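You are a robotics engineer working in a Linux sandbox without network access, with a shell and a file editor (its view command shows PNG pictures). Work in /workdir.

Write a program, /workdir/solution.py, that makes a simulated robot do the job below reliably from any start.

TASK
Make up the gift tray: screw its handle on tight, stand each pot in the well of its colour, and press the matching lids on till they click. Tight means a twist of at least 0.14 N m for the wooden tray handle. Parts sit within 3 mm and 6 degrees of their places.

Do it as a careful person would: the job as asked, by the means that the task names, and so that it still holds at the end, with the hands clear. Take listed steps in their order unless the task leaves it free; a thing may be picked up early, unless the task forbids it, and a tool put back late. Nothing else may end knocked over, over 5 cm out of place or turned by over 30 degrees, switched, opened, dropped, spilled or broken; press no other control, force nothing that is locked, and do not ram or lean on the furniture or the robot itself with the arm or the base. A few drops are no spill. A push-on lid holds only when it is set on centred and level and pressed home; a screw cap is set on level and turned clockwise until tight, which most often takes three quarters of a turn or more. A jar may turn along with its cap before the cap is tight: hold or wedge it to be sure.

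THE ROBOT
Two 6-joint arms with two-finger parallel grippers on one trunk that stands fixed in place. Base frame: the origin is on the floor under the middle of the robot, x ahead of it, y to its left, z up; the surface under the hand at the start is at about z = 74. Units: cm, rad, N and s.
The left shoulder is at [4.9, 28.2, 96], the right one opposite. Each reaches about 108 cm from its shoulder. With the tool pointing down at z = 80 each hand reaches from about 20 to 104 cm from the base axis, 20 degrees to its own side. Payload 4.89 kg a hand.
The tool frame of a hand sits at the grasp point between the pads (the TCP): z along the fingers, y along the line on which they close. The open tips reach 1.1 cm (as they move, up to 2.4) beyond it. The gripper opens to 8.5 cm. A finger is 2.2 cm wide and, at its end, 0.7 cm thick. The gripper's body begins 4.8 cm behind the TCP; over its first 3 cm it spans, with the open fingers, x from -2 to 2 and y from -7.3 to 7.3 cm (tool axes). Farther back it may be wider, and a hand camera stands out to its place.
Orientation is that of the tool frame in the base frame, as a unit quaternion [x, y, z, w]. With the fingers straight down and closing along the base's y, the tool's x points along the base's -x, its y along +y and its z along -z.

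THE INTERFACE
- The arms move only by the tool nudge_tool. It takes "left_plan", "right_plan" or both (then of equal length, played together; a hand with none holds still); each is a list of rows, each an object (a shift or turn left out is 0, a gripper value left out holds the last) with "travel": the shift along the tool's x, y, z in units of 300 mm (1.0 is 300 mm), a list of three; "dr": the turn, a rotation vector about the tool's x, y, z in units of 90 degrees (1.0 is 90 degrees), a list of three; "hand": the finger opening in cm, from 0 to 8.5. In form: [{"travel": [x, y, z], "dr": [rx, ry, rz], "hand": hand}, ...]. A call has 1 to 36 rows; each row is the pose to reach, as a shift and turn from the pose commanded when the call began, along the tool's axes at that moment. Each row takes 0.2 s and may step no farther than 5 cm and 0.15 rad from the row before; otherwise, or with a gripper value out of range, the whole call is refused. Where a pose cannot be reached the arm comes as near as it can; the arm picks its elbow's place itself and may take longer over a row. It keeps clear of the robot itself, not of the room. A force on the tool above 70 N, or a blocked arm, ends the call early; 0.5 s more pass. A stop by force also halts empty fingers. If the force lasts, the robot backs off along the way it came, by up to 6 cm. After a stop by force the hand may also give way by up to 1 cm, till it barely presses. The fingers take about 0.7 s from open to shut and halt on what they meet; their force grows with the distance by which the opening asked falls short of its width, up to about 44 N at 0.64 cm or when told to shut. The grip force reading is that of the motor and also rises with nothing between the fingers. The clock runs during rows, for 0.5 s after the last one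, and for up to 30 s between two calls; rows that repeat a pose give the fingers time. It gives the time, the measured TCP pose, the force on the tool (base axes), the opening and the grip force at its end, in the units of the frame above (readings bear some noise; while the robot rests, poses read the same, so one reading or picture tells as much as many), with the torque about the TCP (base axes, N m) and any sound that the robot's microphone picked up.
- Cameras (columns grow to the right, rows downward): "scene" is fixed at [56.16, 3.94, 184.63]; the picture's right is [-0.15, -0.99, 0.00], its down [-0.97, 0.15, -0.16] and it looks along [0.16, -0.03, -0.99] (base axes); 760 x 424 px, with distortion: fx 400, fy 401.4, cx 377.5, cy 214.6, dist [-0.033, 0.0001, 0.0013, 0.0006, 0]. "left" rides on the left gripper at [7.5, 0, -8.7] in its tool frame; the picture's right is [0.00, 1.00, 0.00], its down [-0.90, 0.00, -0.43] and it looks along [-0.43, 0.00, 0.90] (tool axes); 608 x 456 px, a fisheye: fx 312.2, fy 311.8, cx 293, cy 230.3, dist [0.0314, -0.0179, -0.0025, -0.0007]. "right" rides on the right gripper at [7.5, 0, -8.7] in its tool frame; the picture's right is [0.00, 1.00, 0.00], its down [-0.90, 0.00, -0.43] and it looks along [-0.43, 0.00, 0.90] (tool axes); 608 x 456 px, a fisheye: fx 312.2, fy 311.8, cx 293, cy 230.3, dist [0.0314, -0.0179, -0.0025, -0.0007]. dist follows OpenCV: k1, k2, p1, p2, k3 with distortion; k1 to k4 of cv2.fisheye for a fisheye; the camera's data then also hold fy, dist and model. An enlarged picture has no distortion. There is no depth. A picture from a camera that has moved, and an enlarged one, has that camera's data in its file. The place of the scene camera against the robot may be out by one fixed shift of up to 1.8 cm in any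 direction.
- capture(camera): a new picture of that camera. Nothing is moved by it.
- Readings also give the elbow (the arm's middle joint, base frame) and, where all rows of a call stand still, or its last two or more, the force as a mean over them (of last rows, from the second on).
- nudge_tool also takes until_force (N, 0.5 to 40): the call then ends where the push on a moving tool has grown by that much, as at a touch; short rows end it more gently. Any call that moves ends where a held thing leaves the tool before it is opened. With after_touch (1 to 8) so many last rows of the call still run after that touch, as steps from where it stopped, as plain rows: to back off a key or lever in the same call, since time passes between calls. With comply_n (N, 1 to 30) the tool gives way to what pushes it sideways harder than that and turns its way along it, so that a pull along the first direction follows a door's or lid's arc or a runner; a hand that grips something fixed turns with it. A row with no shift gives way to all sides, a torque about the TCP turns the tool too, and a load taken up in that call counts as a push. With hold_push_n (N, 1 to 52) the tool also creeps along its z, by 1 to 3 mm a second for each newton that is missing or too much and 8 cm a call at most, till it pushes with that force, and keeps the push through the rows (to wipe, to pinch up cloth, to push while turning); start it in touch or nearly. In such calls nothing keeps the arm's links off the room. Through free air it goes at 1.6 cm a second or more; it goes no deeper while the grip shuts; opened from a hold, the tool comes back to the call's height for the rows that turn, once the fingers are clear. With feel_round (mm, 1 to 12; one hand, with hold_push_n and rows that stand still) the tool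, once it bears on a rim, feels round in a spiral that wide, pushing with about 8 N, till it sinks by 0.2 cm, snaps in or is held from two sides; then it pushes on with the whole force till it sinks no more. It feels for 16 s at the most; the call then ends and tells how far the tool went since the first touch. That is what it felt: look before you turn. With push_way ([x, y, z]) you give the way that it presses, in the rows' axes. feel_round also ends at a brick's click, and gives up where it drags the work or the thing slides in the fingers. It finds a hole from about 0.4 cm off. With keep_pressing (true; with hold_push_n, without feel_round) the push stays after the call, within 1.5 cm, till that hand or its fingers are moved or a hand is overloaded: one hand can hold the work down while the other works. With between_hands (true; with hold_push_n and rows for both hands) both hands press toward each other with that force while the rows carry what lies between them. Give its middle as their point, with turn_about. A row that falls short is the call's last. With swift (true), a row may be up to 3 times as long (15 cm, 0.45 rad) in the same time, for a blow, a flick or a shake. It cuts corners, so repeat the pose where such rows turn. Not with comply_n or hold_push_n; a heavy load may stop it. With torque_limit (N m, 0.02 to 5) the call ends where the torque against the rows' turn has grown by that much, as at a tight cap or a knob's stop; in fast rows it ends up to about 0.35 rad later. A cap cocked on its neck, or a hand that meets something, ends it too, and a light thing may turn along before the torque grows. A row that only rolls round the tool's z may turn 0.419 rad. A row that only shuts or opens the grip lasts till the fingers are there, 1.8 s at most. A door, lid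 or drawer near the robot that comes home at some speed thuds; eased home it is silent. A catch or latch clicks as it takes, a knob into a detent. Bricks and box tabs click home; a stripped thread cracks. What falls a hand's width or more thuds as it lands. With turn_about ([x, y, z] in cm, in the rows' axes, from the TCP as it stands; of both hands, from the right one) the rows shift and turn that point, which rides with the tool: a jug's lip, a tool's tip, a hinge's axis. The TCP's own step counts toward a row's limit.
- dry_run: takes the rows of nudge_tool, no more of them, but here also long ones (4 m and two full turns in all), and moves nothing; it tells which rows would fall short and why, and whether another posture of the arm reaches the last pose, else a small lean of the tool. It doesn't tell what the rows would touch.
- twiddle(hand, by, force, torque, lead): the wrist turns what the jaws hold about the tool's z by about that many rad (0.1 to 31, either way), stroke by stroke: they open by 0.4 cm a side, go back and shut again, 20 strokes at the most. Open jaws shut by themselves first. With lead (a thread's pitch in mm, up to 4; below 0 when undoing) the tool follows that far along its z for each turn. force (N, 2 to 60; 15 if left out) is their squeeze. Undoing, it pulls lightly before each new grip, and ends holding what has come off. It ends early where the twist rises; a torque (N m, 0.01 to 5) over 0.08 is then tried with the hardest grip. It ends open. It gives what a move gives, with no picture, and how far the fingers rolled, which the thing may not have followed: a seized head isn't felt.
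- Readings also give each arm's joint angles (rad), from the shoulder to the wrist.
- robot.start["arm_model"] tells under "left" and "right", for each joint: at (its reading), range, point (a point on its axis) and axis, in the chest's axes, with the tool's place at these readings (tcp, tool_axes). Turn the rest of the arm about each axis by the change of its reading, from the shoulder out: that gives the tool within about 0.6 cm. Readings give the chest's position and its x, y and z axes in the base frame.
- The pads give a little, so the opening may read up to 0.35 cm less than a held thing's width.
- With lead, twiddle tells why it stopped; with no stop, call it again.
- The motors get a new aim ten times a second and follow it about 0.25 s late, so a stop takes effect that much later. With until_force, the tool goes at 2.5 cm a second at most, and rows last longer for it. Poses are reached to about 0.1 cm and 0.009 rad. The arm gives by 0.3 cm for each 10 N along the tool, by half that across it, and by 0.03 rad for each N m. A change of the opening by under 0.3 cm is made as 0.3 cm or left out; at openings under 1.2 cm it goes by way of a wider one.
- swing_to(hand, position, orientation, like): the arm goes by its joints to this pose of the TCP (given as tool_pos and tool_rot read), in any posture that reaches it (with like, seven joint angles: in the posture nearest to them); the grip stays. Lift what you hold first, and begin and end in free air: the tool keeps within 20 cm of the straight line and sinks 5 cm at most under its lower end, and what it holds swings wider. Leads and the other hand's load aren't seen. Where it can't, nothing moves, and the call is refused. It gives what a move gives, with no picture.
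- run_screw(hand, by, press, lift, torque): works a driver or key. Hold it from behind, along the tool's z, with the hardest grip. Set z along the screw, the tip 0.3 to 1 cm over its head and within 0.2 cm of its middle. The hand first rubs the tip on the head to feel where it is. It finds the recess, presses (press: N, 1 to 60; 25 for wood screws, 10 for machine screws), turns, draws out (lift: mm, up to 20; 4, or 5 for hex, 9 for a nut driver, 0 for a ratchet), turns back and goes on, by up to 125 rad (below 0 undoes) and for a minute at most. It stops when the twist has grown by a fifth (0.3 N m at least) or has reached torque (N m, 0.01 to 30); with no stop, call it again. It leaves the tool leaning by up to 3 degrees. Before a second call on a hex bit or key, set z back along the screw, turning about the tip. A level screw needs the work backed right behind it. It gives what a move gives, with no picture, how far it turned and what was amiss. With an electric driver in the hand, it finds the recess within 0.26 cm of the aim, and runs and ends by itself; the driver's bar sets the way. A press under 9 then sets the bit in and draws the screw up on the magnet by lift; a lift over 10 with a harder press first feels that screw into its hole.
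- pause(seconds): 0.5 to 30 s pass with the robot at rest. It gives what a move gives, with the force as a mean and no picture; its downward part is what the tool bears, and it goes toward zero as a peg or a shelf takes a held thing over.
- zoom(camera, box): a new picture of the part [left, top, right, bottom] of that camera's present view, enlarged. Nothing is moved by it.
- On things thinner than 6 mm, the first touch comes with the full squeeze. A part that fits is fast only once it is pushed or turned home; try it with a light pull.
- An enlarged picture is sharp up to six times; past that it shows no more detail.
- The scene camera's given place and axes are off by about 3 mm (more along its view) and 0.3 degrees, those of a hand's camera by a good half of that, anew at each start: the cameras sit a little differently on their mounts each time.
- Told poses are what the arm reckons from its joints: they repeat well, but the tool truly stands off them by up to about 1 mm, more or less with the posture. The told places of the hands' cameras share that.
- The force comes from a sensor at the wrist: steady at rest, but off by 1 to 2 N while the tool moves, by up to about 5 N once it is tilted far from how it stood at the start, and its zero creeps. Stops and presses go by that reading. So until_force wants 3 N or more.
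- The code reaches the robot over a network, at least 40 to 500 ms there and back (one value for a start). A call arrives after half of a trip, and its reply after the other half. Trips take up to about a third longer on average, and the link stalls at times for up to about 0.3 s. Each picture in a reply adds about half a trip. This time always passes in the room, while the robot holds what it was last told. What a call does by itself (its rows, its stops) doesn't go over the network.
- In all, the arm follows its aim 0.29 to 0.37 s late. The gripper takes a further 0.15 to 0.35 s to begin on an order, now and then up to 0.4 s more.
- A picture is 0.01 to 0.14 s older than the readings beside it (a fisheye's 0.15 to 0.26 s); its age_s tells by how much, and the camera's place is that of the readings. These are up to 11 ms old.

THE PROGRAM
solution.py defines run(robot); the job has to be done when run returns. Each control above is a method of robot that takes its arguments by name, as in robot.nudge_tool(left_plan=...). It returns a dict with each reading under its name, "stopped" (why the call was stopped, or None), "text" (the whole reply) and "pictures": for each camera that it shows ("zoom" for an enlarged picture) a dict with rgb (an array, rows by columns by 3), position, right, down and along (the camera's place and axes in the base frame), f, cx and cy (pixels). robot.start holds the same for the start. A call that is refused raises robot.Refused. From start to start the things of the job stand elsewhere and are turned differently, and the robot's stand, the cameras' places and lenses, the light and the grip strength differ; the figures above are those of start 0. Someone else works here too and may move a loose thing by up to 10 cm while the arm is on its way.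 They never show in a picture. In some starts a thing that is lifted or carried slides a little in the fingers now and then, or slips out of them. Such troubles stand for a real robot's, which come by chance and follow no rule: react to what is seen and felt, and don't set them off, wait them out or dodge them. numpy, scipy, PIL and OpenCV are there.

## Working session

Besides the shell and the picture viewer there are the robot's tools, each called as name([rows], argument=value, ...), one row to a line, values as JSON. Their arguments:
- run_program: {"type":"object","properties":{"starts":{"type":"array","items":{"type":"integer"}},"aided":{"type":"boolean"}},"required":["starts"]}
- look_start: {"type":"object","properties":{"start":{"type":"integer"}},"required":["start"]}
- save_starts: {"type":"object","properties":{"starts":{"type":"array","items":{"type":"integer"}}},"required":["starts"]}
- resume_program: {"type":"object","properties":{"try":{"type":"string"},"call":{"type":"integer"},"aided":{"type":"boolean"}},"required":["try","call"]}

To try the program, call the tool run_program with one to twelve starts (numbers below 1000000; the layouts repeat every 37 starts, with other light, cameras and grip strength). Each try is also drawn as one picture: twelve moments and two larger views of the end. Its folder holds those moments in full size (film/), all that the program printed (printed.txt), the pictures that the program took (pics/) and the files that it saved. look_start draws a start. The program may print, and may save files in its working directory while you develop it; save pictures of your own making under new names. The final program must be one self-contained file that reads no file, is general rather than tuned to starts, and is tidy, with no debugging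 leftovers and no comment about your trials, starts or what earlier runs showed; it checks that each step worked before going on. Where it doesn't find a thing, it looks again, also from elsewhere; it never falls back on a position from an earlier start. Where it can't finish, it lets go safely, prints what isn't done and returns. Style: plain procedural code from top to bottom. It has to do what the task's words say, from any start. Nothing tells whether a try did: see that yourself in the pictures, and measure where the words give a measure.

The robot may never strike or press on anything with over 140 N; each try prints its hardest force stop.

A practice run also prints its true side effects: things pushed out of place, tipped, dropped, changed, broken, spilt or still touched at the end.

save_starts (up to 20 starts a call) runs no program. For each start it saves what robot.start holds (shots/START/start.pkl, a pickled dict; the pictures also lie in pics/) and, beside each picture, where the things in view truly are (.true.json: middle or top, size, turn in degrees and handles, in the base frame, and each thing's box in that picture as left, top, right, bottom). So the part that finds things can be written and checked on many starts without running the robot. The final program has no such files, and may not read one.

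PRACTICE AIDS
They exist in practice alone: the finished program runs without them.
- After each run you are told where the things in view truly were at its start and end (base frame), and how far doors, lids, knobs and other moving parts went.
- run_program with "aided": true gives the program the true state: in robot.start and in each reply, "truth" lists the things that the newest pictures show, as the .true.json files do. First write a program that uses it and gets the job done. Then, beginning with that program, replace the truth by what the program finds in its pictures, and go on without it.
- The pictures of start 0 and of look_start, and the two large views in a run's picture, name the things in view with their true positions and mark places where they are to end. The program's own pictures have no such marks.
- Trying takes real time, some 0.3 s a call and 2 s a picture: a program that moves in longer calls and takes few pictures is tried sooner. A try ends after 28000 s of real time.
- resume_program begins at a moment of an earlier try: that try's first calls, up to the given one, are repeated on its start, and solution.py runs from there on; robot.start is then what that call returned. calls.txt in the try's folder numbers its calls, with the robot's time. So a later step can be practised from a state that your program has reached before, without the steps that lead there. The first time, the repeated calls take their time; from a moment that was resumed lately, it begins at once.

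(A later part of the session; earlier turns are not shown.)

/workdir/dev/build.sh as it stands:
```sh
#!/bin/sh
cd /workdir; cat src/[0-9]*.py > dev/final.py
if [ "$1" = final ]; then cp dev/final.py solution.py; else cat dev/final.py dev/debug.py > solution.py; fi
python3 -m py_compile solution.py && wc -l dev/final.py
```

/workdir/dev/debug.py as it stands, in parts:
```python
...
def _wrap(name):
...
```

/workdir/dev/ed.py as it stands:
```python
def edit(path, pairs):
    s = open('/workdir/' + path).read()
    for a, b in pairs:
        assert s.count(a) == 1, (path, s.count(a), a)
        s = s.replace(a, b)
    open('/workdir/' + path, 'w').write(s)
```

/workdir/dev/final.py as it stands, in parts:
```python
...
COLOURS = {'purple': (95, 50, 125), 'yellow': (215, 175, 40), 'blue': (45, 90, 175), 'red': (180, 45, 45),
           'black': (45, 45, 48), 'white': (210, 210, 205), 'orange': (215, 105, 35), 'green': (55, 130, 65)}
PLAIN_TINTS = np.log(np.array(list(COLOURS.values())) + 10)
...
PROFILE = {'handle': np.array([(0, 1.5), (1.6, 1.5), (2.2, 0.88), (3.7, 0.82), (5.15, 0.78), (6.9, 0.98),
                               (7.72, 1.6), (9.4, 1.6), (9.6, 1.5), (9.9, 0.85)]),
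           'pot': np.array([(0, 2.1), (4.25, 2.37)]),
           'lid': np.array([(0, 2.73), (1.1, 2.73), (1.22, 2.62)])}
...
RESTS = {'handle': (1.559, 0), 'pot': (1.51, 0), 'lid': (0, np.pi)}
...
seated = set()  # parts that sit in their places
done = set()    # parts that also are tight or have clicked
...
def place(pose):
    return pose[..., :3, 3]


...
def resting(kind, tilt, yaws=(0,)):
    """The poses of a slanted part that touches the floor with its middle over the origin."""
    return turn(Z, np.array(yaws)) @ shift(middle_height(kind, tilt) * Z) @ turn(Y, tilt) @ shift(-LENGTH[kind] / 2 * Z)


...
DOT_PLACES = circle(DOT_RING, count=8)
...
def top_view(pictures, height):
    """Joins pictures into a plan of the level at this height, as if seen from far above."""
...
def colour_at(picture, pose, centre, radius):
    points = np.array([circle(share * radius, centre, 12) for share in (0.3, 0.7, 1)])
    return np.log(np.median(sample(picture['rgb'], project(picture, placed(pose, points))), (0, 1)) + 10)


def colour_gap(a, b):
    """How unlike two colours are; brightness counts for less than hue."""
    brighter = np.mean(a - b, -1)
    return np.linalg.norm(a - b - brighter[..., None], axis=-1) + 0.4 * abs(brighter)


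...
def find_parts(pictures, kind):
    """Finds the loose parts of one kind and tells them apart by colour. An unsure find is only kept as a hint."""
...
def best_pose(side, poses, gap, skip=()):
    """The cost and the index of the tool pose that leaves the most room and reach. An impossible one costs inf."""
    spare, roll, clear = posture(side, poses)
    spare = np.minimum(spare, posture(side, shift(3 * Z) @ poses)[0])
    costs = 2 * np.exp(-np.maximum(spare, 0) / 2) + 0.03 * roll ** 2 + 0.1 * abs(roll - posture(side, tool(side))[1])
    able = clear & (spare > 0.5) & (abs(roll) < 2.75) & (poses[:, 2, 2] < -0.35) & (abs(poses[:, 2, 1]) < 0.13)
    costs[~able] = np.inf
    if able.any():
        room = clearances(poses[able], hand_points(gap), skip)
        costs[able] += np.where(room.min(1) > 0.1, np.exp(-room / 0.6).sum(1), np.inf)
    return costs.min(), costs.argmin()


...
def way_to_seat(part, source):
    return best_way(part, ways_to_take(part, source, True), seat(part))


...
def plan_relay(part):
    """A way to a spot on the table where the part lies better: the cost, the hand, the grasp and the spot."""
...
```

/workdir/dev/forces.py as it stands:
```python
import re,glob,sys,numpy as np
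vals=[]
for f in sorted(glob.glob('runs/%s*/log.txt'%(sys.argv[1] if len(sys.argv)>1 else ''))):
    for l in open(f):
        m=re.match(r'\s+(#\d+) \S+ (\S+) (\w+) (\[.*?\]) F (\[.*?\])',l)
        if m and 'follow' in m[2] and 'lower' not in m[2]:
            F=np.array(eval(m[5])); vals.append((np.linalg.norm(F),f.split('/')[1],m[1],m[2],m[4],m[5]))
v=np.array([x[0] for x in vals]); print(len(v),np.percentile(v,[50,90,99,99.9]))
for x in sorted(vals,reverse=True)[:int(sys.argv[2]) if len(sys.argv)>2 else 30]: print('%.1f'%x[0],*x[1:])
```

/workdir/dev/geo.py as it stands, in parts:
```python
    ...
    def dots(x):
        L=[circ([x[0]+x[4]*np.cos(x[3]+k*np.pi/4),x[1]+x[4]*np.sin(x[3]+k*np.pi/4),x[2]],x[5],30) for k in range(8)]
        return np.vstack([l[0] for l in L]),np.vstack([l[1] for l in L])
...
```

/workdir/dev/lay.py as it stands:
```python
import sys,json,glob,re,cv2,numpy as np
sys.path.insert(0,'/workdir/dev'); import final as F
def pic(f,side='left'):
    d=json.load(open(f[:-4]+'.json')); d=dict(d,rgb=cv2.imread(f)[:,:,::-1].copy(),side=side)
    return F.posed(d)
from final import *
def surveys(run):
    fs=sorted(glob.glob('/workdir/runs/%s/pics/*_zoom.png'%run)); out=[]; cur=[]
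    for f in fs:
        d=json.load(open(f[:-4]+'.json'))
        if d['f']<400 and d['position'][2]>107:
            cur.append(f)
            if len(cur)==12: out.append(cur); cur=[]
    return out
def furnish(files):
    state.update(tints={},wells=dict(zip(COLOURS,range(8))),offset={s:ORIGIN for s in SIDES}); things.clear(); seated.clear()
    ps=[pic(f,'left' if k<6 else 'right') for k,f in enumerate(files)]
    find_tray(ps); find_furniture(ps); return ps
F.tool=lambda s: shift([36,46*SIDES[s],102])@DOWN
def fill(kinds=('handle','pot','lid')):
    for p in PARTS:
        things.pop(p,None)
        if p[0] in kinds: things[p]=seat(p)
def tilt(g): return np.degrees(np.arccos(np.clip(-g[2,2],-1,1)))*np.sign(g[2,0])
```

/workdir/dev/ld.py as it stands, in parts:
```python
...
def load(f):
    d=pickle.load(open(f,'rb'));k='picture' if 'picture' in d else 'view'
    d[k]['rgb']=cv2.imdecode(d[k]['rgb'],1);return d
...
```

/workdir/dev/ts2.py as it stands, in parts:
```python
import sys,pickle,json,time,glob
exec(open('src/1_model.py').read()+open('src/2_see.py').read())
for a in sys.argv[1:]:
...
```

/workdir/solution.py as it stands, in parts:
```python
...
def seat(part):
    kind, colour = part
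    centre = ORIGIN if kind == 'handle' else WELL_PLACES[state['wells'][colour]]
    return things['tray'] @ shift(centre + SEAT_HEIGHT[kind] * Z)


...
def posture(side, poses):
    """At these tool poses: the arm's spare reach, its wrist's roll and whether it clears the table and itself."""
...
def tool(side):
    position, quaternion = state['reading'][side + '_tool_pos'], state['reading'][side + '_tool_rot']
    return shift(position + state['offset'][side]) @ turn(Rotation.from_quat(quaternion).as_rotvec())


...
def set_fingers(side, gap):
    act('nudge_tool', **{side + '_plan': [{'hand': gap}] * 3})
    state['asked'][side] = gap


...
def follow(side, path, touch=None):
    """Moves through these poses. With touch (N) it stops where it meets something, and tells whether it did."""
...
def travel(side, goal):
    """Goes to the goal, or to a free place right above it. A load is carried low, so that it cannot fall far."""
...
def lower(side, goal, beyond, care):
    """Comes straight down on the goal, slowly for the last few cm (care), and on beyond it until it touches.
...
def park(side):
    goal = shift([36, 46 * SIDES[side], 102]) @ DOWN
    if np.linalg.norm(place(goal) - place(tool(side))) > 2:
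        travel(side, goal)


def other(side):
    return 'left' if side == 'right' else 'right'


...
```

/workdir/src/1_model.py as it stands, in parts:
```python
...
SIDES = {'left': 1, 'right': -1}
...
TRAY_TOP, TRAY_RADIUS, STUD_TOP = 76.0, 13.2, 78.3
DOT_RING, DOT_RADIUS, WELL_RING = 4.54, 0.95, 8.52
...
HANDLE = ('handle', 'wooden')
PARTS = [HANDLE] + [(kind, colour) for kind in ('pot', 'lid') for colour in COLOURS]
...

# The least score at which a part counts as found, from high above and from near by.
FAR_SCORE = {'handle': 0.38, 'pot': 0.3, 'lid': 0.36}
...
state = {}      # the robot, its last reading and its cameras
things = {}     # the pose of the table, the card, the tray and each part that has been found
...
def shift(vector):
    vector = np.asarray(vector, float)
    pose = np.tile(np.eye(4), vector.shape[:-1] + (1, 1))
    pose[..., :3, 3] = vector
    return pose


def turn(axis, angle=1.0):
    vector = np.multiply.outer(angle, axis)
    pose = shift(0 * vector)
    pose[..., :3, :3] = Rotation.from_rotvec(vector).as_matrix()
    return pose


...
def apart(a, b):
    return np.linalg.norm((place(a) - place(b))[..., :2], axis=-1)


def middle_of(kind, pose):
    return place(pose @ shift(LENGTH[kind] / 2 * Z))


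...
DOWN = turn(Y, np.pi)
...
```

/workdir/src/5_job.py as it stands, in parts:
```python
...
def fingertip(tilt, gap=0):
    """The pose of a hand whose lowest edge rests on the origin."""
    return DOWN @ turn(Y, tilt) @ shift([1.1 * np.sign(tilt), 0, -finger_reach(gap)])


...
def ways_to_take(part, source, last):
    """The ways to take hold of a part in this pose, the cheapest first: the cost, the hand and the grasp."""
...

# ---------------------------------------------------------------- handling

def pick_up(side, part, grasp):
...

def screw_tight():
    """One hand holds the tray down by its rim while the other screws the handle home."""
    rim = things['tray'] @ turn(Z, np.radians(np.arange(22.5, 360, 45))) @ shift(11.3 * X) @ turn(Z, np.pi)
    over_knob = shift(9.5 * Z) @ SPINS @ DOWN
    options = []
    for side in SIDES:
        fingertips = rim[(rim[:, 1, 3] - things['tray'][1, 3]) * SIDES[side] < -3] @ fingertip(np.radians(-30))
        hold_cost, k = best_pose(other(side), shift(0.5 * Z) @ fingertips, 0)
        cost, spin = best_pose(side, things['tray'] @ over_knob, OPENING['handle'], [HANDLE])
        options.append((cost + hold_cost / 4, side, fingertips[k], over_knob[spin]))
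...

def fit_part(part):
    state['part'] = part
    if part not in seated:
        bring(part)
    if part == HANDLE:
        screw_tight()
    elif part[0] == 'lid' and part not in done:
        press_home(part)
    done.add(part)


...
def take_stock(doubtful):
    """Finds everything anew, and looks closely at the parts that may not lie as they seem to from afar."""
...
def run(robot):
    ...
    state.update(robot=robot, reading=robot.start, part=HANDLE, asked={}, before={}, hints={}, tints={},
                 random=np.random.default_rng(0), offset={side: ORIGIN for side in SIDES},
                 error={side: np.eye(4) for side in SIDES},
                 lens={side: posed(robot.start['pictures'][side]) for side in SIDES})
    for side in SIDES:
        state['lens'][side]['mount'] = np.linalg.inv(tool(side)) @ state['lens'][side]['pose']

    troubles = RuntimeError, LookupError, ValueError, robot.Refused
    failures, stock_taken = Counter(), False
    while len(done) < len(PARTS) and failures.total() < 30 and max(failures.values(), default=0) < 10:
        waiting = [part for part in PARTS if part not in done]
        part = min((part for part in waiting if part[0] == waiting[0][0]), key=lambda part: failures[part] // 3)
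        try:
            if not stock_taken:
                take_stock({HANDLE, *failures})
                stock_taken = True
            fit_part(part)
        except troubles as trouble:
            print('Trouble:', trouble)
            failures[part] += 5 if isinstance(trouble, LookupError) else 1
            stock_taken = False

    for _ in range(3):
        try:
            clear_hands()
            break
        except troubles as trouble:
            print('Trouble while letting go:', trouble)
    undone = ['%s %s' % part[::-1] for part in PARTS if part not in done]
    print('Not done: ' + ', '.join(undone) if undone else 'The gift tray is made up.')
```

View /tmp/m.jpg

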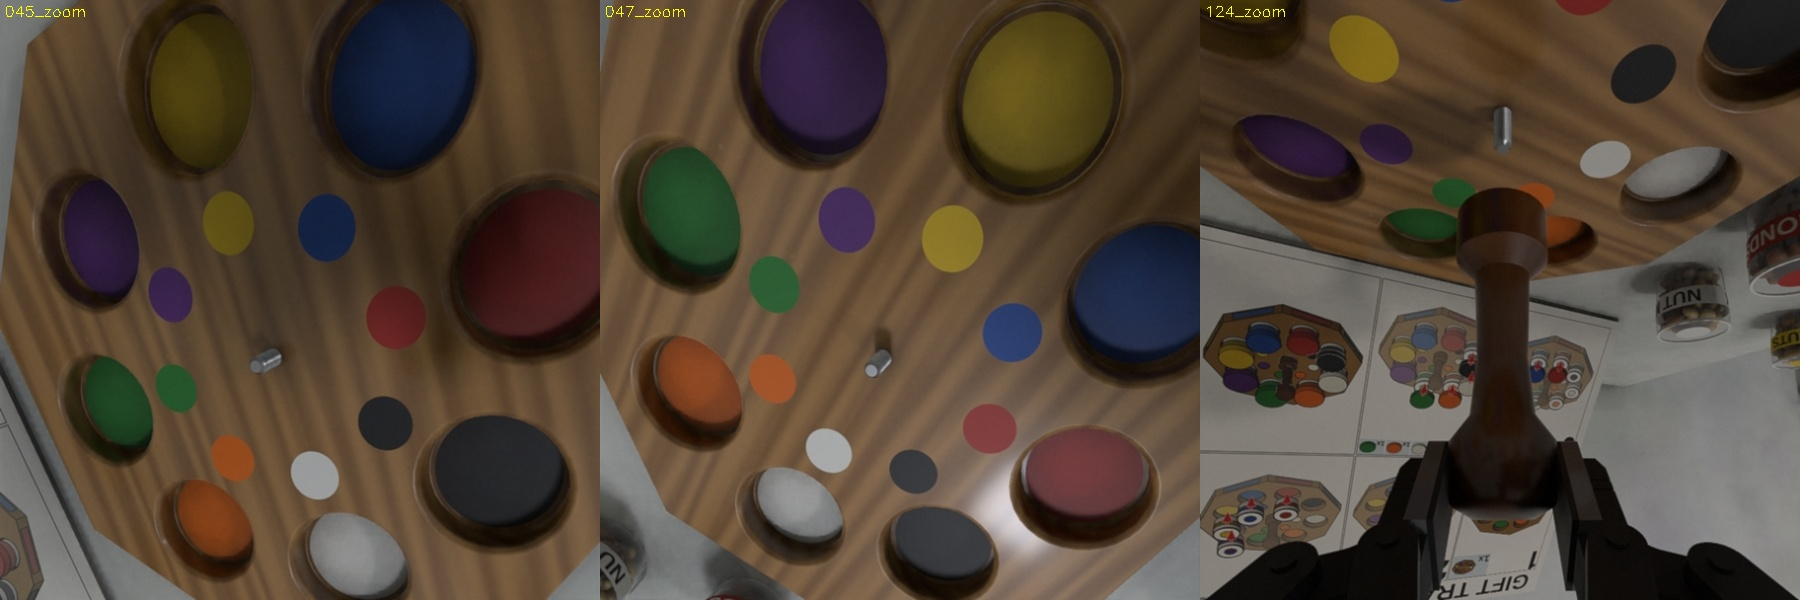

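```bash
cd /workdir && python - <<'E'
import sys; sys.path.insert(0,'dev')
from ed import edit
edit('src/1_model.py',[("""# The least score at which""","""# The reach that an arm has to have to spare above the handle to screw it on.
SPARE_REACH = 0.7

# The least score at which""")])
edit('src/5_job.py',[
("""# ---------------------------------------------------------------- handling
""","""def next_part(failures):
    \"\"\"The part whose turn it is. One that its neighbours would hem in goes ahead, one that keeps failing waits.\"\"\"
    waiting = [part for part in PARTS if part not in done]
    waiting = [part for part in waiting if part[0] == waiting[0][0]]
    known = dict(things)
    things.update({part: seat(part) for part in waiting})
    costs = {part: min([np.inf] + [way[0] for way in ways_to_take(part, seat(part), True)]) for part in waiting}
    things.update(known)
    return min(waiting, key=lambda part: (failures[part] // 3, -max(costs[part], 4.5)))


# ---------------------------------------------------------------- handling
"""),
("""def screw_tight():
""","""def spare_over(side, tray):
    return posture(side, tray @ shift(12.5 * Z) @ DOWN)[0]


def draw_tray_near():
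    \"\"\"With the shut fingers in a well, draws the tray just near enough for an upright hand to reach its middle.\"\"\"
    loose = shift([middle_of(part[0], things[part]) for part in PARTS if part not in seated])
    options = []
    for side, angle, pull in itertools.product(SIDES, np.arange(8) * np.pi / 4, np.arange(1, 8, 0.25)):
        frame = things['tray'] @ turn(Z, angle)
        moved = frame @ shift(pull * X)
        if spare_over(side, moved) > SPARE_REACH + 0.4:
            options.append((pull + max(TRAY_RADIUS + 3 - apart(loose, moved).min(), 0), side, frame, pull))
    if not options:
        raise RuntimeError('the tray is out of reach')
    _, side, frame, pull = min(options, key=lambda option: option[0])
    goal = frame @ shift([WELL_RING, 0, -0.8]) @ turn(Z, np.pi) @ fingertip(0)
    park(other(side))
    set_fingers(side, 0)
    travel(side, goal)
    if lower(side, goal, 0, 1.2) is not None:
        raise RuntimeError('the fingers met something above the well')
    follow(side, goal @ shift(np.outer(np.linspace(0, 0.9 + pull, 20), X)))
    follow(side, [shift(5 * Z) @ tool(side)])


def screw_tight():
"""),
("""    failures, stock_taken = Counter(), False
    while len(done) < len(PARTS) and failures.total() < 30 and max(failures.values(), default=0) < 10:
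        waiting = [part for part in PARTS if part not in done]
        part = min((part for part in waiting if part[0] == waiting[0][0]), key=lambda part: failures[part] // 3)
        try:
            if not stock_taken:
                take_stock({HANDLE, *failures})
                stock_taken = True
            fit_part(part)
        except troubles as trouble:
            print('Trouble:', trouble)
            failures[part] += 5 if isinstance(trouble, LookupError) else 1
            stock_taken = False
""","""    failures, stock_taken = Counter(), False
    while len(done) < len(PARTS) and failures.total() < 30 and max(failures.values(), default=0) < 10:
        try:
            if not stock_taken:
                take_stock({HANDLE, *failures})
                stock_taken = True
            if HANDLE not in done and max(spare_over(side, things['tray']) for side in SIDES) < SPARE_REACH:
                draw_tray_near()
                take_stock({HANDLE})
            state['part'] = next_part(failures)
            fit_part(state['part'])
        except troubles as trouble:
            print('Trouble:', trouble)
            failures[state['part']] += 3 if isinstance(trouble, LookupError) else 1
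            stock_taken = False
"""),
("""def fit_part(part):
    state['part'] = part
""","""def fit_part(part):
"""),
])
E
grep -n "state\['part'\]" src/*.py; awk 'length>120{print FILENAME": "FNR}' src/*.py
dev/build.sh; cat >> solution.py <<'E'
SPARE_REACH = 4.6
_wrap('draw_tray_near')
E
```

```text
src/3_move.py:118:    if 'snap' in str(reply.get('heard')) and state['part'][0] == 'lid':
src/3_move.py:119:        seated.add(state['part'])
src/3_move.py:120:        done.add(state['part'])
src/5_job.py:371:            state['part'] = next_part(failures)
src/5_job.py:372:            fit_part(state['part'])
src/5_job.py:375:            failures[state['part']] += 3 if isinstance(trouble, LookupError) else 1
1383 dev/final.py
```

run_program(starts=[111,123,64,63], aided=false)

```text
start 111: the program ran to its end; ended at 1321 s after 520 calls; force stops 0; side effects: none; picture: runs/035_start111/film.png
truly, at the start (base frame, cm): wooden gift tray middle [85.1, 0.3, 75.7], turned 89.0 degrees; red band pot middle [66.7, 13.1, 76.1], turned 167.0 degrees; blue band pot middle [67.0, -3.4, 76.1], turned -91.0 degrees; yellow band pot middle [84.3, 22.2, 76.1], turned -45.0 degrees; purple band pot middle [64.0, 26.9, 76.1], turned -30.0 degrees; green band pot middle [93.6, 34.3, 76.1], turned -36.0 degrees; orange band pot middle [72.8, 27.5, 76.1], turned -176.0 degrees; white band pot middle [74.6, 18.9, 76.1], turned -15.0 degrees; black band pot middle [93.6, 20.0, 76.1], turned 19.0 degrees; red pot lid middle [74.6, -31.8, 74.6], turned 25.0 degrees; blue pot lid middle [84.3, -18.3, 74.6], turned 137.0 degrees; yellow pot lid middle [74.8, -18.2, 74.6], turned -45.0 degrees; purple pot lid middle [97.1, -39.0, 74.6], turned 146.0 degrees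; green pot lid middle [64.3, -12.7, 74.6], turned 134.0 degrees; orange pot lid middle [94.7, -29.8, 74.6], turned 137.0 degrees; white pot lid middle [83.5, -27.2, 74.6], turned 24.0 degrees
truly, at the end (base frame, cm): wooden gift tray middle [82.6, 2.9, 75.7], turned 89.0 degrees; red band pot middle [91.0, 2.9, 76.8], turned 128.0 degrees; blue band pot middle [88.8, 8.9, 76.8], turned -120.0 degrees; yellow band pot middle [82.8, 11.4, 76.8], turned 30.0 degrees; purple band pot middle [76.7, 9.0, 76.8], turned -39.0 degrees; green band pot middle [74.3, 3.1, 76.8], turned -121.0 degrees; orange band pot middle [76.5, -2.9, 76.8], turned -81.0 degrees; white band pot middle [82.4, -5.5, 76.8], turned -88.0 degrees; black band pot middle [88.6, -3.0, 76.8], turned -30.0 degrees; red pot lid middle [91.0, 2.9, 78.6], turned -113.0 degrees; blue pot lid middle [88.8, 8.9, 78.6], turned 119.0 degrees; yellow pot lid middle [82.8, 11.4, 78.6], turned -150.0 degrees; purple pot lid middle [76.7, 9.0, 78.6], turned -172.0 degrees; green pot lid middle [74.3, 3.1, 78.6], turned -108.0 degrees; orange pot lid middle [76.5, -2.9, 78.6], turned 100.0 degrees; white pot lid middle [82.4, -5.5, 78.6], turned 75.0 degrees
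The gift tray is made up.

start 123: the program ran to its end; ended at 1225 s after 543 calls; force stops 0; side effects: none; picture: runs/035_start123/film.png
truly, at the start (base frame, cm): wooden gift tray middle [85.5, 3.5, 75.7], turned -90.0 degrees; red band pot middle [72.4, 22.2, 76.1], turned 29.0 degrees; blue band pot middle [68.1, 9.3, 76.1], turned 145.0 degrees; yellow band pot middle [100.1, 23.4, 76.1], turned -120.0 degrees; purple band pot middle [69.8, 44.5, 76.1], turned 136.0 degrees; green band pot middle [89.8, 30.6, 76.1], turned -19.0 degrees; orange band pot middle [73.7, 31.4, 76.1], turned 63.0 degrees; white band pot middle [82.7, 40.7, 76.1], turned -39.0 degrees; black band pot middle [91.0, 22.4, 76.1], turned -52.0 degrees; red pot lid middle [79.4, -27.6, 74.6], turned 7.0 degrees; blue pot lid middle [68.0, -1.2, 74.6], turned 73.0 degrees; yellow pot lid middle [90.1, -34.6, 74.6], turned -128.0 degrees; purple pot lid middle [92.8, -14.5, 74.6], turned 65.0 degrees; green pot lid middle [95.7, -25.8, 74.6], turned -3.0 degrees; orange pot lid middle [79.2, -19.0, 74.6], turned 174.0 degrees; white pot lid middle [65.5, -19.8, 74.6], turned -50.0 degrees
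truly, at the end (base frame, cm): wooden gift tray middle [83.6, 5.3, 75.7], turned -90.0 degrees; red band pot middle [75.0, 5.3, 76.8], turned -47.0 degrees; blue band pot middle [77.6, -0.7, 76.8], turned 149.0 degrees; yellow band pot middle [83.7, -3.1, 76.8], turned -88.0 degrees; purple band pot middle [89.6, -0.8, 76.8], turned 140.0 degrees; green band pot middle [92.0, 5.3, 76.8], turned -82.0 degrees; orange band pot middle [89.5, 11.3, 76.8], turned 155.0 degrees; white band pot middle [83.6, 13.6, 76.8], turned -105.0 degrees; black band pot middle [77.6, 11.3, 76.8], turned -72.0 degrees; red pot lid middle [75.0, 5.3, 78.6], turned 3.0 degrees; blue pot lid middle [77.6, -0.7, 78.6], turned 21.0 degrees; yellow pot lid middle [83.7, -3.1, 78.6], turned -137.0 degrees; purple pot lid middle [89.6, -0.8, 78.6], turned 97.0 degrees; green pot lid middle [92.0, 5.3, 78.6], turned -130.0 degrees; orange pot lid middle [89.5, 11.3, 78.6], turned -166.0 degrees; white pot lid middle [83.6, 13.6, 78.6], turned 58.0 degrees
The gift tray is made up.

start 64: the program ran to its end; ended at 1504 s after 644 calls; force stops 0; side effects: none; picture: runs/035_start64/film.png
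truly, at the start (base frame, cm): wooden gift tray middle [89.4, 15.6, 75.7], turned -90.0 degrees; red band pot middle [89.0, 32.5, 76.1], turned 164.0 degrees; blue band pot middle [74.1, 41.6, 76.1], turned 32.0 degrees; yellow band pot middle [97.8, 49.9, 76.1], turned -35.0 degrees; purple band pot middle [70.1, 17.4, 76.1], turned -31.0 degrees; green band pot middle [74.2, 50.3, 76.1], turned -179.0 degrees; orange band pot middle [65.1, 45.4, 76.1], turned -26.0 degrees; white band pot middle [97.1, 34.6, 76.1], turned 11.0 degrees; black band pot middle [71.5, 31.7, 76.1], turned 71.0 degrees; red pot lid middle [78.9, -13.2, 74.6], turned -22.0 degrees; blue pot lid middle [98.5, -8.1, 74.6], turned -86.0 degrees; yellow pot lid middle [100.7, -21.4, 74.6], turned -40.0 degrees; purple pot lid middle [71.5, 5.3, 74.6], turned -164.0 degrees; green pot lid middle [75.9, -3.4, 74.6], turned 125.0 degrees; orange pot lid middle [89.8, -4.3, 74.6], turned 44.0 degrees; white pot lid middle [69.5, -16.8, 74.6], turned -77.0 degrees
truly, at the end (base frame, cm): wooden gift tray middle [87.8, 15.7, 75.7], turned -90.0 degrees; red band pot middle [79.4, 15.8, 76.8], turned 60.0 degrees; yellow band pot middle [87.9, 7.2, 76.8], turned -11.0 degrees; purple band pot middle [93.8, 9.8, 76.8], turned -15.0 degrees; green band pot middle [96.2, 15.6, 76.8], turned 97.0 degrees; orange band pot middle [93.7, 21.5, 76.8], turned -86.0 degrees; white band pot middle [87.8, 24.0, 76.8], turned 71.0 degrees; black band pot middle [81.9, 21.6, 76.8], turned 14.0 degrees; red pot lid middle [79.4, 15.8, 78.6], turned -50.0 degrees; blue pot lid middle [81.9, 9.7, 78.6], turned -95.0 degrees; yellow pot lid middle [87.9, 7.2, 78.6], turned -5.0 degrees; purple pot lid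 middle [93.8, 9.8, 78.6], turned -60.0 degrees; green pot lid middle [96.2, 15.6, 78.6], turned 164.0 degrees; orange pot lid middle [93.7, 21.5, 78.6], turned 39.0 degrees; white pot lid middle [87.8, 24.0, 78.6], turned 70.0 degrees; black pot lid middle [81.9, 21.6, 78.6], turned 150.0 degrees
Trouble: the yellow lid is not where it was
Trouble: the black lid slipped out of the fingers
The gift tray is made up.

start 63: the program ran to its end; ended at 1447 s after 552 calls; force stops 0; side effects: none; picture: runs/035_start63/film.png
truly, at the start (base frame, cm): wooden gift tray middle [82.2, -12.4, 75.7], turned -87.0 degrees; red band pot middle [106.0, 15.7, 76.1], turned -33.0 degrees; blue band pot middle [62.5, -4.6, 76.1], turned 100.0 degrees; yellow band pot middle [88.9, 11.9, 76.1], turned -33.0 degrees; purple band pot middle [66.4, 5.3, 76.1], turned -144.0 degrees; green band pot middle [72.9, 28.6, 76.1], turned 11.0 degrees; orange band pot middle [64.5, 17.8, 76.1], turned 56.0 degrees; white band pot middle [79.6, 9.1, 76.1], turned -94.0 degrees; black band pot middle [62.5, -12.1, 76.1], turned -29.0 degrees; red pot lid middle [93.2, -30.5, 74.6], turned 87.0 degrees; blue pot lid middle [71.8, -30.8, 74.6], turned -69.0 degrees; yellow pot lid middle [79.1, -51.0, 74.6], turned 28.0 degrees; purple pot lid middle [80.7, -31.8, 74.6], turned 114.0 degrees; green pot lid middle [63.6, -24.6, 74.6], turned 170.0 degrees; orange pot lid middle [105.5, -44.6, 74.6], turned -160.0 degrees; white pot lid middle [63.6, -47.3, 74.6], turned 8.0 degrees
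truly, at the end (base frame, cm): wooden gift tray middle [82.0, -12.4, 75.7], turned -87.0 degrees; red band pot middle [73.6, -12.8, 76.8], turned -147.0 degrees; blue band pot middle [76.4, -18.8, 76.8], turned 47.0 degrees; yellow band pot middle [82.5, -20.9, 76.8], turned -26.0 degrees; purple band pot middle [88.3, -18.0, 76.8], turned 160.0 degrees; green band pot middle [90.4, -11.9, 76.8], turned 42.0 degrees; orange band pot middle [87.7, -6.1, 76.8], turned -9.0 degrees; white band pot middle [81.6, -3.9, 76.8], turned -154.0 degrees; black band pot middle [75.7, -6.7, 76.8], turned -50.0 degrees; red pot lid middle [73.6, -12.8, 78.6], turned 42.0 degrees; blue pot lid middle [76.4, -18.8, 78.6], turned -86.0 degrees; yellow pot lid middle [82.5, -20.9, 78.6], turned 171.0 degrees; purple pot lid middle [88.3, -18.0, 78.6], turned 70.0 degrees; green pot lid middle [90.4, -11.9, 78.6], turned 101.0 degrees; orange pot lid middle [87.7, -6.1, 78.6], turned 135.0 degrees; white pot lid middle [81.6, -3.9, 78.6], turned 163.0 degrees
Trouble: the wooden handle slipped out of the fingers
The gift tray is made up.
```

```bash
cd /workdir && for s in 111 64; do grep -A9 DRAW_TRAY runs/035_start$s/log.txt | cut -c1-170; done; for s in 111 123 64 63; do echo == $s; grep -E "^FIT_PART" runs/035_start$s/log.txt | sed -E "s/FIT_PART \('(.)[a-z]*', '([a-z]*)'\).*/\1-\2/" | tr '\n' ' '; echo; grep -E "TROUBLE|SHORT|relay" runs/035_start$s/log.txt | cut -c1-160; done; grep -A22 "FIT_PART ('pot', 'red')" runs/035_start63/log.txt | cut -c1-170; python dev/forces.py 035 5
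```

```text
DRAW_TRAY_NEAR real 166
  #65 167.6 park/travel/follow right [35.95, -45.97, 101.96] F [-0.3, 0.8, 0.4] gap 8.52 0.1   
  #66 170.1 g/draw_tray_near/set_fingers left [36.0, 45.97, 102.15] F [0.3, 0.4, -0.2] gap 0.0 28.1   
  #67 176.1 draw_tray_near/travel/follow left [79.14, 6.35, 83.67] F [0.1, 0.5, 0.6] gap 0.0 28.5   
  #68 178.1 draw_tray_near/travel/follow left [79.13, 6.36, 83.48] F [0.3, 0.4, 0.6] gap 0.0 28.0   
  #69 182.0 draw_tray_near/lower/follow left [79.08, 6.42, 77.7] F [0.4, -0.2, 0.8] gap 0.0 28.7   
  #70 186.9 g/draw_tray_near/follow left [75.88, 9.69, 77.69] F [1.7, -1.0, 0.3] gap 0.0 25.7   
  #71 188.2 g/draw_tray_near/follow left [75.88, 9.72, 82.65] F [0.4, 0.0, 0.1] gap 0.0 28.3   
CLEAR_HANDS real 189
  #72 190.3 g/clear_hands/set_fingers left [75.88, 9.7, 82.65] F [0.5, 0.1, -0.2] gap 6.03 0.1   
DRAW_TRAY_NEAR real 161
  #64 154.8 park/travel/follow right [38.21, -44.57, 101.85] F [-0.1, -0.4, 0.0] gap 8.53 0.0   
  #65 155.8 park/travel/follow right [35.99, -45.99, 101.86] F [0.5, -0.4, -0.3] gap 8.53 0.1   
  #66 158.2 g/draw_tray_near/set_fingers left [36.07, 46.03, 102.13] F [-0.1, -0.2, 0.0] gap 0.0 31.3   
  #67 162.9 draw_tray_near/travel/follow left [81.03, 15.72, 83.49] F [-0.2, -0.1, 0.1] gap 0.0 31.2   
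  #68 163.9 draw_tray_near/travel/follow left [81.01, 15.62, 83.5] F [-0.6, 0.1, -0.1] gap 0.0 31.2   
  #69 167.7 draw_tray_near/lower/follow left [80.97, 15.68, 77.57] F [-0.6, -0.1, 0.2] gap 0.0 31.8   
  #70 172.5 g/draw_tray_near/follow left [78.12, 15.63, 77.66] F [1.7, -0.3, -0.4] gap 0.0 31.7   
  #71 173.7 g/draw_tray_near/follow left [78.06, 15.64, 82.62] F [-0.2, -0.5, -0.4] gap 0.0 31.4   
CLEAR_HANDS real 184
== 111
h-wooden p-purple p-yellow p-blue p-red p-black p-white p-orange p-green l-purple l-yellow l-blue l-red l-black l-white l-orange l-green 
  relay ('handle', 'wooden') cost 2.3 right tilt 110 [67.46, -24.21, 75.51] z[-0.5, -0.866, 0.012]
== 123
h-wooden p-purple p-yellow p-blue p-red p-black p-white p-orange p-green l-purple l-yellow l-blue l-red l-black l-white l-orange l-green 
  relay ('lid', 'green') cost 6.0 right tilt -8 [69.94, -14.51, 74.0] z[0.0, 0.0, 1.0]
== 64
h-wooden p-purple p-yellow p-blue p-red p-black p-white p-orange p-green l-green l-purple l-yellow l-yellow l-blue l-red l-black l-black l-white l-orange 
  relay ('handle', 'wooden') cost 2.4 right tilt -110 [87.96, -11.33, 75.51] z[-0.0, -1.0, 0.012]
TROUBLE #369 in pick_up RuntimeError('the yellow lid is not where it was')
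  relay ('lid', 'yellow') cost 5.8 right tilt 45 [69.92, 1.72, 74.0] z[0.0, 0.0, 1.0]
TROUBLE #526 in set_down RuntimeError('the black lid slipped out of the fingers')
== 63
h-wooden h-wooden p-purple p-yellow p-blue p-red p-black p-white p-orange p-green l-purple l-yellow l-blue l-red l-black l-white l-orange l-green 
  relay ('handle', 'wooden') cost 2.3 right tilt -110 [71.77, 11.35, 75.51] z[0.5, 0.866, 0.012]
TROUBLE #75 in lay_down RuntimeError('the wooden handle slipped out of the fingers')
  relay ('handle', 'wooden') cost 5.2 right tilt -90 [68.61, 11.22, 75.51] z[0.5, 0.866, 0.012]
  relay ('pot', 'red') cost 2.1 left tilt -45 [65.08, 0.51, 74.0] z[0.0, 0.0, 1.0]
FIT_PART ('pot', 'red') real 733
  plan ('pot', 'red') cost inf None None
  relay ('pot', 'red') cost 2.1 left tilt -45 [65.08, 0.51, 74.0] z[0.0, 0.0, 1.0]
PICK_UP left ('pot', 'red') real 736
  #236 727.1 park/travel/follow right [36.01, -45.88, 102.17] F [0.5, 0.2, -0.6] gap 6.01 0.0   
  #237 728.3 park/travel/follow right [36.04, -46.02, 101.99] F [0.1, -0.1, -0.6] gap 6.01 0.0   
  #238 733.7 pick_up/travel/follow left [92.61, 21.53, 83.66] F [0.5, 0.9, 1.1] gap 0.0 29.8   
  #239 735.9 pick_up/travel/follow left [105.5, 16.16, 83.76] F [0.1, 1.0, 0.6] gap 0.0 29.8   
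  #240 737.1 pick_up/travel/follow left [105.6, 16.1, 83.52] F [0.4, 1.5, 0.5] gap 0.0 30.0   
  #241 739.5 g/pick_up/set_fingers left [105.58, 16.09, 83.57] F [0.1, 1.5, 0.2] gap 6.01 0.0   
  match #242 see_part score 0.59 [105.93, 15.8, 74.04] z[0.0, 0.0, 1.0] moved [-0.27, -0.03, 0.04] 0.1s
  #243 741.4 g/pick_up/follow left [105.25, 16.03, 83.56] F [1.0, 0.9, 0.2] gap 6.01 0.0   
  #244 745.1 pick_up/lower/follow left [105.33, 16.02, 77.42] F [1.2, 1.3, 0.4] gap 6.01 0.0   
  match #245 see_part score 0.46 [105.99, 15.87, 74.07] z[0.0, 0.0, 1.0] moved [-0.01, 0.09, 0.07] 0.1s
  #246 746.8 g/pick_up/follow left [105.66, 15.98, 77.45] F [0.2, 1.1, 0.0] gap 6.01 0.1   
  #247 749.5 g/pick_up/set_fingers left [105.65, 15.98, 77.54] F [0.0, 1.1, 0.9] gap 4.37 16.8   
LAY_DOWN left real 757
  #248 751.3 lay_down/travel/follow left [105.66, 15.98, 79.47] F [0.8, 1.2, -0.5] gap 4.37 17.1   
  #249 756.7 lay_down/travel/follow left [78.17, 18.0, 79.41] F [0.7, 1.7, -0.1] gap 4.37 17.2   
  #250 761.3 lay_down/travel/follow left [64.4, 1.03, 79.51] F [0.9, 1.8, -0.2] gap 4.37 16.6   
  #251 764.8 lay_down/lower/follow left [64.5, 0.94, 77.52] F [0.7, 1.7, 0.8] gap 4.37 17.3   stopped in row 13 (left hand): the force on the tool changed by as much as w
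  #252 767.0 lay_down/let_go/set_fingers left [64.5, 0.95, 77.52] F [0.6, 1.5, 0.1] gap 6.08 0.1   
FIND_CLOSELY ('pot', 'red') real 773
1143 [0.96953597 1.91049732 2.87454505 3.56052376]
3.7 035_start111 #135 pick_up/travel/follow [62.72, -32.53, 82.58] [-1.7, 2.8, 1.7]
3.6 035_start111 #407 set_down/travel/follow [91.02, 2.42, 82.92] [-1.4, 3.0, 1.4]
3.4 035_start111 #139 g/pick_up/follow [62.86, -32.58, 82.47] [-1.8, 2.1, 1.9]
3.3 035_start111 #136 pick_up/travel/follow [62.82, -32.49, 82.46] [-2.1, 2.1, 1.5]
3.2 035_start111 #405 set_down/travel/follow [91.38, -1.98, 82.53] [-0.3, 2.5, 1.9]
```

```bash
cd /workdir && cat > /tmp/mk.py <<'E'
import sys,pickle; sys.path.insert(0,'/workdir/dev')
from lay import *
from multiprocessing import Pool
L=pickle.load(open('/workdir/dev/layouts.pk','rb'))
def one(n):
    ps=furnish(surveys('034_start%d'%n)[0])
    view=top_view(ps,76); dots=np.array([colour_at(view,things['tray'],c,.6) for c in DOT_PLACES])
    w=linear_sum_assignment(colour_gap((PLAIN_TINTS-PLAIN_TINTS.mean(0))[:,None],dots-dots.mean(0)))[1]
    state.update(tints={s:dots for s in SIDES},wells=dict(zip(COLOURS,w)),hints={})
    for k in ('pot','lid','handle')*2: find_parts(ps,k)
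    return n,({**state['hints'],**things},state['wells']),len(things)
for n,v,k in Pool(4).map(one,range(20,30)): L[n]=v; print(n,k)
pickle.dump(L,open('/workdir/dev/layouts.pk','wb'))
R={k:[] for k in PROFILE}
for th,w in L.values():
    for p in PARTS: R[p[0]].append((middle_of(p[0],th[p])-place(th['table']))[:2])
for k,v in R.items(): v=np.array(v); print(k,v.min(0).round(1),v.max(0).round(1),v[np.argsort(-v[:,0])[:8]].round(0).tolist())
E
python /tmp/mk.py
cat > dev/stands.py <<'E'
import sys,pickle,time; sys.path.insert(0,'/workdir/dev')
from lay import *
from multiprocessing import Pool
L=pickle.load(open('/workdir/dev/layouts.pk','rb'))
def one(a):
    n,x,y=a; th,w=L[n]; d=shift([x-th['table'][0,3],y-th['table'][1,3],0])
    things.clear(); things.update({k:d@v for k,v in th.items()}); state['wells']=w; done.clear(); seated.clear(); out=[]
    sp=max(spare_over(s,things['tray']) for s in SIDES)
    if sp<SPARE_REACH: out.append('PULL %.1f'%sp)
    while len(done)<17:
        p=next_part(Counter()); c=way_to_seat(p,things[p])[0]
        if c>6: c=min(c,plan_relay(p)[0])
        if c>8: out.append('%s %s %.1f at %s'%(*p,c,np.round(middle_of(p[0],things[p])[:2])))
        things[p]=seat(p); done.add(p); seated.add(p)
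    return '%s %s'%(a,out) if out else None
if __name__=='__main__':
    for l in Pool(4).imap(one,[(n,63,y) for y in (-11.5,13.5,1) for n in sorted(L)]):
        if l: print(l,flush=True)
    print('end')
E
OMP_NUM_THREADS=1 OPENBLAS_NUM_THREADS=1 python dev/stands.py > /tmp/stands.txt 2>&1; cat /tmp/stands.txt
```

```text
20 20
21 20
22 20
23 20
24 20
25 20
26 20
27 20
28 20
29 20
handle [  2.4 -41. ] [44.3  0.8] [[44.0, -32.0], [43.0, -33.0], [42.0, -34.0], [38.0, -40.0], [37.0, -19.0], [36.0, -24.0], [35.0, -29.0], [34.0, -27.0]]
pot [  0.2 -15.9] [47.9 42.5] [[48.0, 27.0], [44.0, 28.0], [43.0, 28.0], [42.0, 25.0], [41.0, 26.0], [40.0, 33.0], [40.0, 34.0], [40.0, 26.0]]
lid [  1.3 -41.7] [46.9  3.2] [[47.0, -33.0], [46.0, -32.0], [46.0, -32.0], [45.0, -34.0], [45.0, -35.0], [45.0, -30.0], [43.0, -22.0], [43.0, -29.0]]
Still running in the background as job /tmp/bash_jobs.1000/09bea45e6247 (pid 9260).
```

```bash
cat /tmp/stands.txt
```

```text
(8, 63, -11.5) ['pot green 52.3 at [68.  2.]']
(15, 63, -11.5) ['handle wooden inf at [107. -44.]']
(23, 63, -11.5) ['PULL 0.5']
(26, 63, -11.5) ['pot red inf at [111.  16.]']
(8, 63, 13.5) ['pot green 52.2 at [68. 27.]']
(15, 63, 13.5) ['handle wooden inf at [107. -19.]']
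(21, 63, 13.5) ['handle wooden 8.2 at [100.  -6.]']
(25, 63, 13.5) ['handle wooden inf at [96. -8.]']
(0, 63, 1) ['PULL -1.8']
(1, 63, 1) ['PULL 0.2']
(2, 63, 1) ['PULL -0.4']
(4, 63, 1) ['PULL -0.3']
(8, 63, 1) ['PULL -0.2', 'pot green 52.1 at [68. 14.]']
(10, 63, 1) ['PULL -0.9']
(11, 63, 1) ['PULL -1.7']
(14, 63, 1) ['PULL -0.6']
(15, 63, 1) ['handle wooden inf at [107. -31.]']
(16, 63, 1) ['PULL 0.0']
(17, 63, 1) ['PULL -1.3']
(18, 63, 1) ['PULL 0.5']
(19, 63, 1) ['PULL -1.1']
(21, 63, 1) ['PULL -1.3']
(22, 63, 1) ['PULL -0.5']
(23, 63, 1) ['PULL -1.8']
(25, 63, 1) ['PULL -2.3']
(26, 63, 1) ['PULL -0.1']
(27, 63, 1) ['PULL -0.9']
end
```

```bash
cd /workdir && cp dev/final.py /tmp/final_old.py && python - <<'E'
import sys; sys.path.insert(0,'dev')
from ed import edit
edit('src/3_move.py',[("""    costs = 2 * np.exp(-np.maximum(spare, 0) / 2) + 0.03 * roll ** 2 + 0.1 * abs(roll - posture(side, tool(side))[1])
    able = clear & (spare > 0.5) & (abs(roll) < 2.75) & (poses[:, 2, 2] < -0.35) & (abs(poses[:, 2, 1]) < 0.13)
""","""    askew = np.maximum(abs(poses[:, 2, 1]) - 0.13, 0)
    costs = (2 * np.exp(-np.maximum(spare, 0) / 2) + 0.03 * roll ** 2 + 0.1 * abs(roll - posture(side, tool(side))[1])
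             + 20 * askew)
    able = clear & (spare > 0.5) & (abs(roll) < 2.75) & (poses[:, 2, 2] < -0.35) & (askew <= 0.3 * (HANDLE in skip))
""")])
E
dev/build.sh; cat > dev/hmap.py <<'E'
import sys,pickle,time,importlib.util; sys.path.insert(0,'/workdir/dev')
from lay import *
from multiprocessing import Pool
def one(a):
    x,y=a; things.clear(); state['wells']=dict(zip(COLOURS,range(8)))
    ty=y+33
    things.update(table=shift([63,ty,74]),card=shift([105,ty,74]),tray=shift([86,ty,76])); s=''
    for yaw in np.arange(0,360,15):
        things[HANDLE]=shift([x,y,74])@resting('handle',RESTS['handle'][0],[np.radians(yaw)])[0]
        w=ways_to_take(HANDLE,things[HANDLE],False)
        s+='    .  ' if not w else '%4.1f/%-2.0f'%(w[0][0],abs(np.degrees(np.arcsin((things[HANDLE]@w[0][2])[2,1]))))
    return '%3d %3d d%3.0f '%(x,y,np.hypot(x-6,y+42))+s
for l in Pool(4).map(one,[(x,y) for x in (96,99,102,105,107) for y in (-42,-30,-19)]): print(l)
E
python dev/hmap.py
```

```text
1385 dev/final.py
 96 -42 d 90  0.6/0  0.6/0  0.6/0  0.7/0  0.8/0  0.9/4  0.8/4  0.7/4  0.7/4  0.8/4  0.9/0  1.2/0  1.2/0  0.9/0  0.8/0  0.8/4  0.8/4  0.8/4  0.8/4  0.9/4  0.9/0  0.8/0  0.7/0  0.7/0 
 96 -30 d 91  0.7/0  0.7/0  0.7/0  0.7/0  0.8/0  1.0/4  1.0/4  0.8/4  0.8/4  0.8/4  0.9/4  1.3/0  1.2/0  1.2/0  0.9/0  0.9/4  0.8/0  0.8/4  0.9/4  1.0/4  1.1/4  0.9/0  0.8/0  0.7/0 
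 96 -19 d 93  0.8/0  0.8/0  0.8/0  0.9/0  1.0/4  1.2/4  1.5/4  1.2/8  1.1/4  0.9/0  0.9/0  0.9/0  1.6/4  1.6/0  1.0/0  0.9/0  0.9/0  1.0/0  1.2/8  1.3/8  1.5/4  1.2/4  1.1/4  0.9/0 
 99 -42 d 93  0.8/0  0.8/0  0.9/0  1.0/4  1.2/4  1.5/4  1.3/8  1.2/8  0.9/0  0.9/0  0.9/0  1.6/4  1.6/0  1.0/0  0.9/0  0.9/0  1.0/0  1.2/4  1.3/8  1.6/4  1.3/4  1.1/4  1.0/0  0.9/0 
 99 -30 d 94  0.9/0  0.9/0  0.9/0  1.1/4  1.2/4  1.5/4  1.7/8  1.4/8  1.1/4  0.9/0  0.9/0  1.8/4  1.9/4  1.9/4  1.0/0  0.9/0  1.0/0  1.2/4  1.5/8  1.7/8  1.6/4  1.3/4  1.2/4  1.0/0 
 99 -19 d 96  1.6/4  1.5/0  1.5/4  1.5/4  1.7/0  1.9/8  2.4/8  3.1/12 1.8/8  1.2/4  1.0/0  1.0/0  3.0/8  5.9/0  1.0/0  1.0/0  1.1/0  1.3/4  2.0/8  3.3/12 2.5/8  2.0/8  1.7/0  1.6/4 
102 -42 d 96  1.6/0  1.6/4  1.6/4  1.7/0  2.0/0  2.5/8  3.3/12 1.9/8  1.3/4  1.0/0  1.0/0  4.4/12    .   1.0/0  1.0/0  1.1/0  1.3/4  2.0/8  3.3/12 2.7/8  2.1/8  1.8/0  1.7/4  1.6/4 
102 -30 d 97  2.1/0  2.0/0  1.7/0  1.8/0  1.9/0  2.6/4  4.7/16 3.4/12 1.8/8  1.2/4  1.0/0  4.5/12    .      .   1.0/0  1.1/0  1.3/4  1.8/8  3.5/12 4.7/16 2.8/8  2.1/4  1.8/0  2.1/4 
102 -19 d 99  4.6/0  4.5/0  2.0/0  1.9/0  2.2/0  3.1/4  6.9/16 5.4/16 5.1/16 1.8/4  1.3/0  1.2/4     .      .   1.2/0  1.2/0  1.3/0  1.9/4  5.2/16 7.7/20 7.0/16 4.7/8  2.4/4  4.7/0 
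105 -42 d 99  4.5/0  2.2/4  1.9/0  2.3/0  3.1/4  7.0/16 7.7/20 5.3/16 2.0/4  1.4/0  1.2/0     .      .   1.2/0  1.3/0  1.3/0  1.9/4  5.3/16 7.7/20 7.3/16 5.0/8  2.6/4  4.0/8  4.6/0 
105 -30 d100  4.6/0  4.6/0  2.0/0  2.3/0  2.9/4  6.6/12 8.3/20 7.8/20 4.5/8  1.7/4  1.3/0     .      .      .   1.3/0  1.3/0  1.7/4  4.4/8  7.9/20 8.4/20 9.9/24 4.8/8  2.5/4  4.7/0 
105 -19 d102  4.9/0  4.8/0  2.6/4  2.8/4  5.0/8     .      .   9.7/24 8.5/20 4.4/8  1.7/4  2.0/8     .      .   1.4/0  1.4/0  1.8/4  4.6/8  8.7/20 9.9/24    .      .   5.3/8  5.2/4 
107 -42 d101  4.7/0  4.3/8  2.5/0  3.1/4  6.7/12    .   9.4/24 8.3/20 4.4/8  1.7/4  1.4/0     .      .   1.4/0  1.4/0  1.6/0  2.8/4  8.2/20 9.4/24    .      .   5.0/8  4.4/8  4.8/0 
107 -30 d102  4.8/0  4.8/0  2.6/0  3.2/4  6.5/8     .      .   9.5/24 7.2/16 2.4/4  1.5/0     .      .      .   1.4/0  1.5/0  2.3/4  7.2/16 9.7/24    .      .   6.5/8  4.9/8  5.1/0 
107 -19 d104  5.5/4  5.3/0  5.0/4  6.1/8     .      .      .      .      .   8.4/20 2.4/4  2.9/8     .      .   1.5/0  1.7/0  2.5/4  8.6/20    .      .      .      .      .   6.0/8 
```

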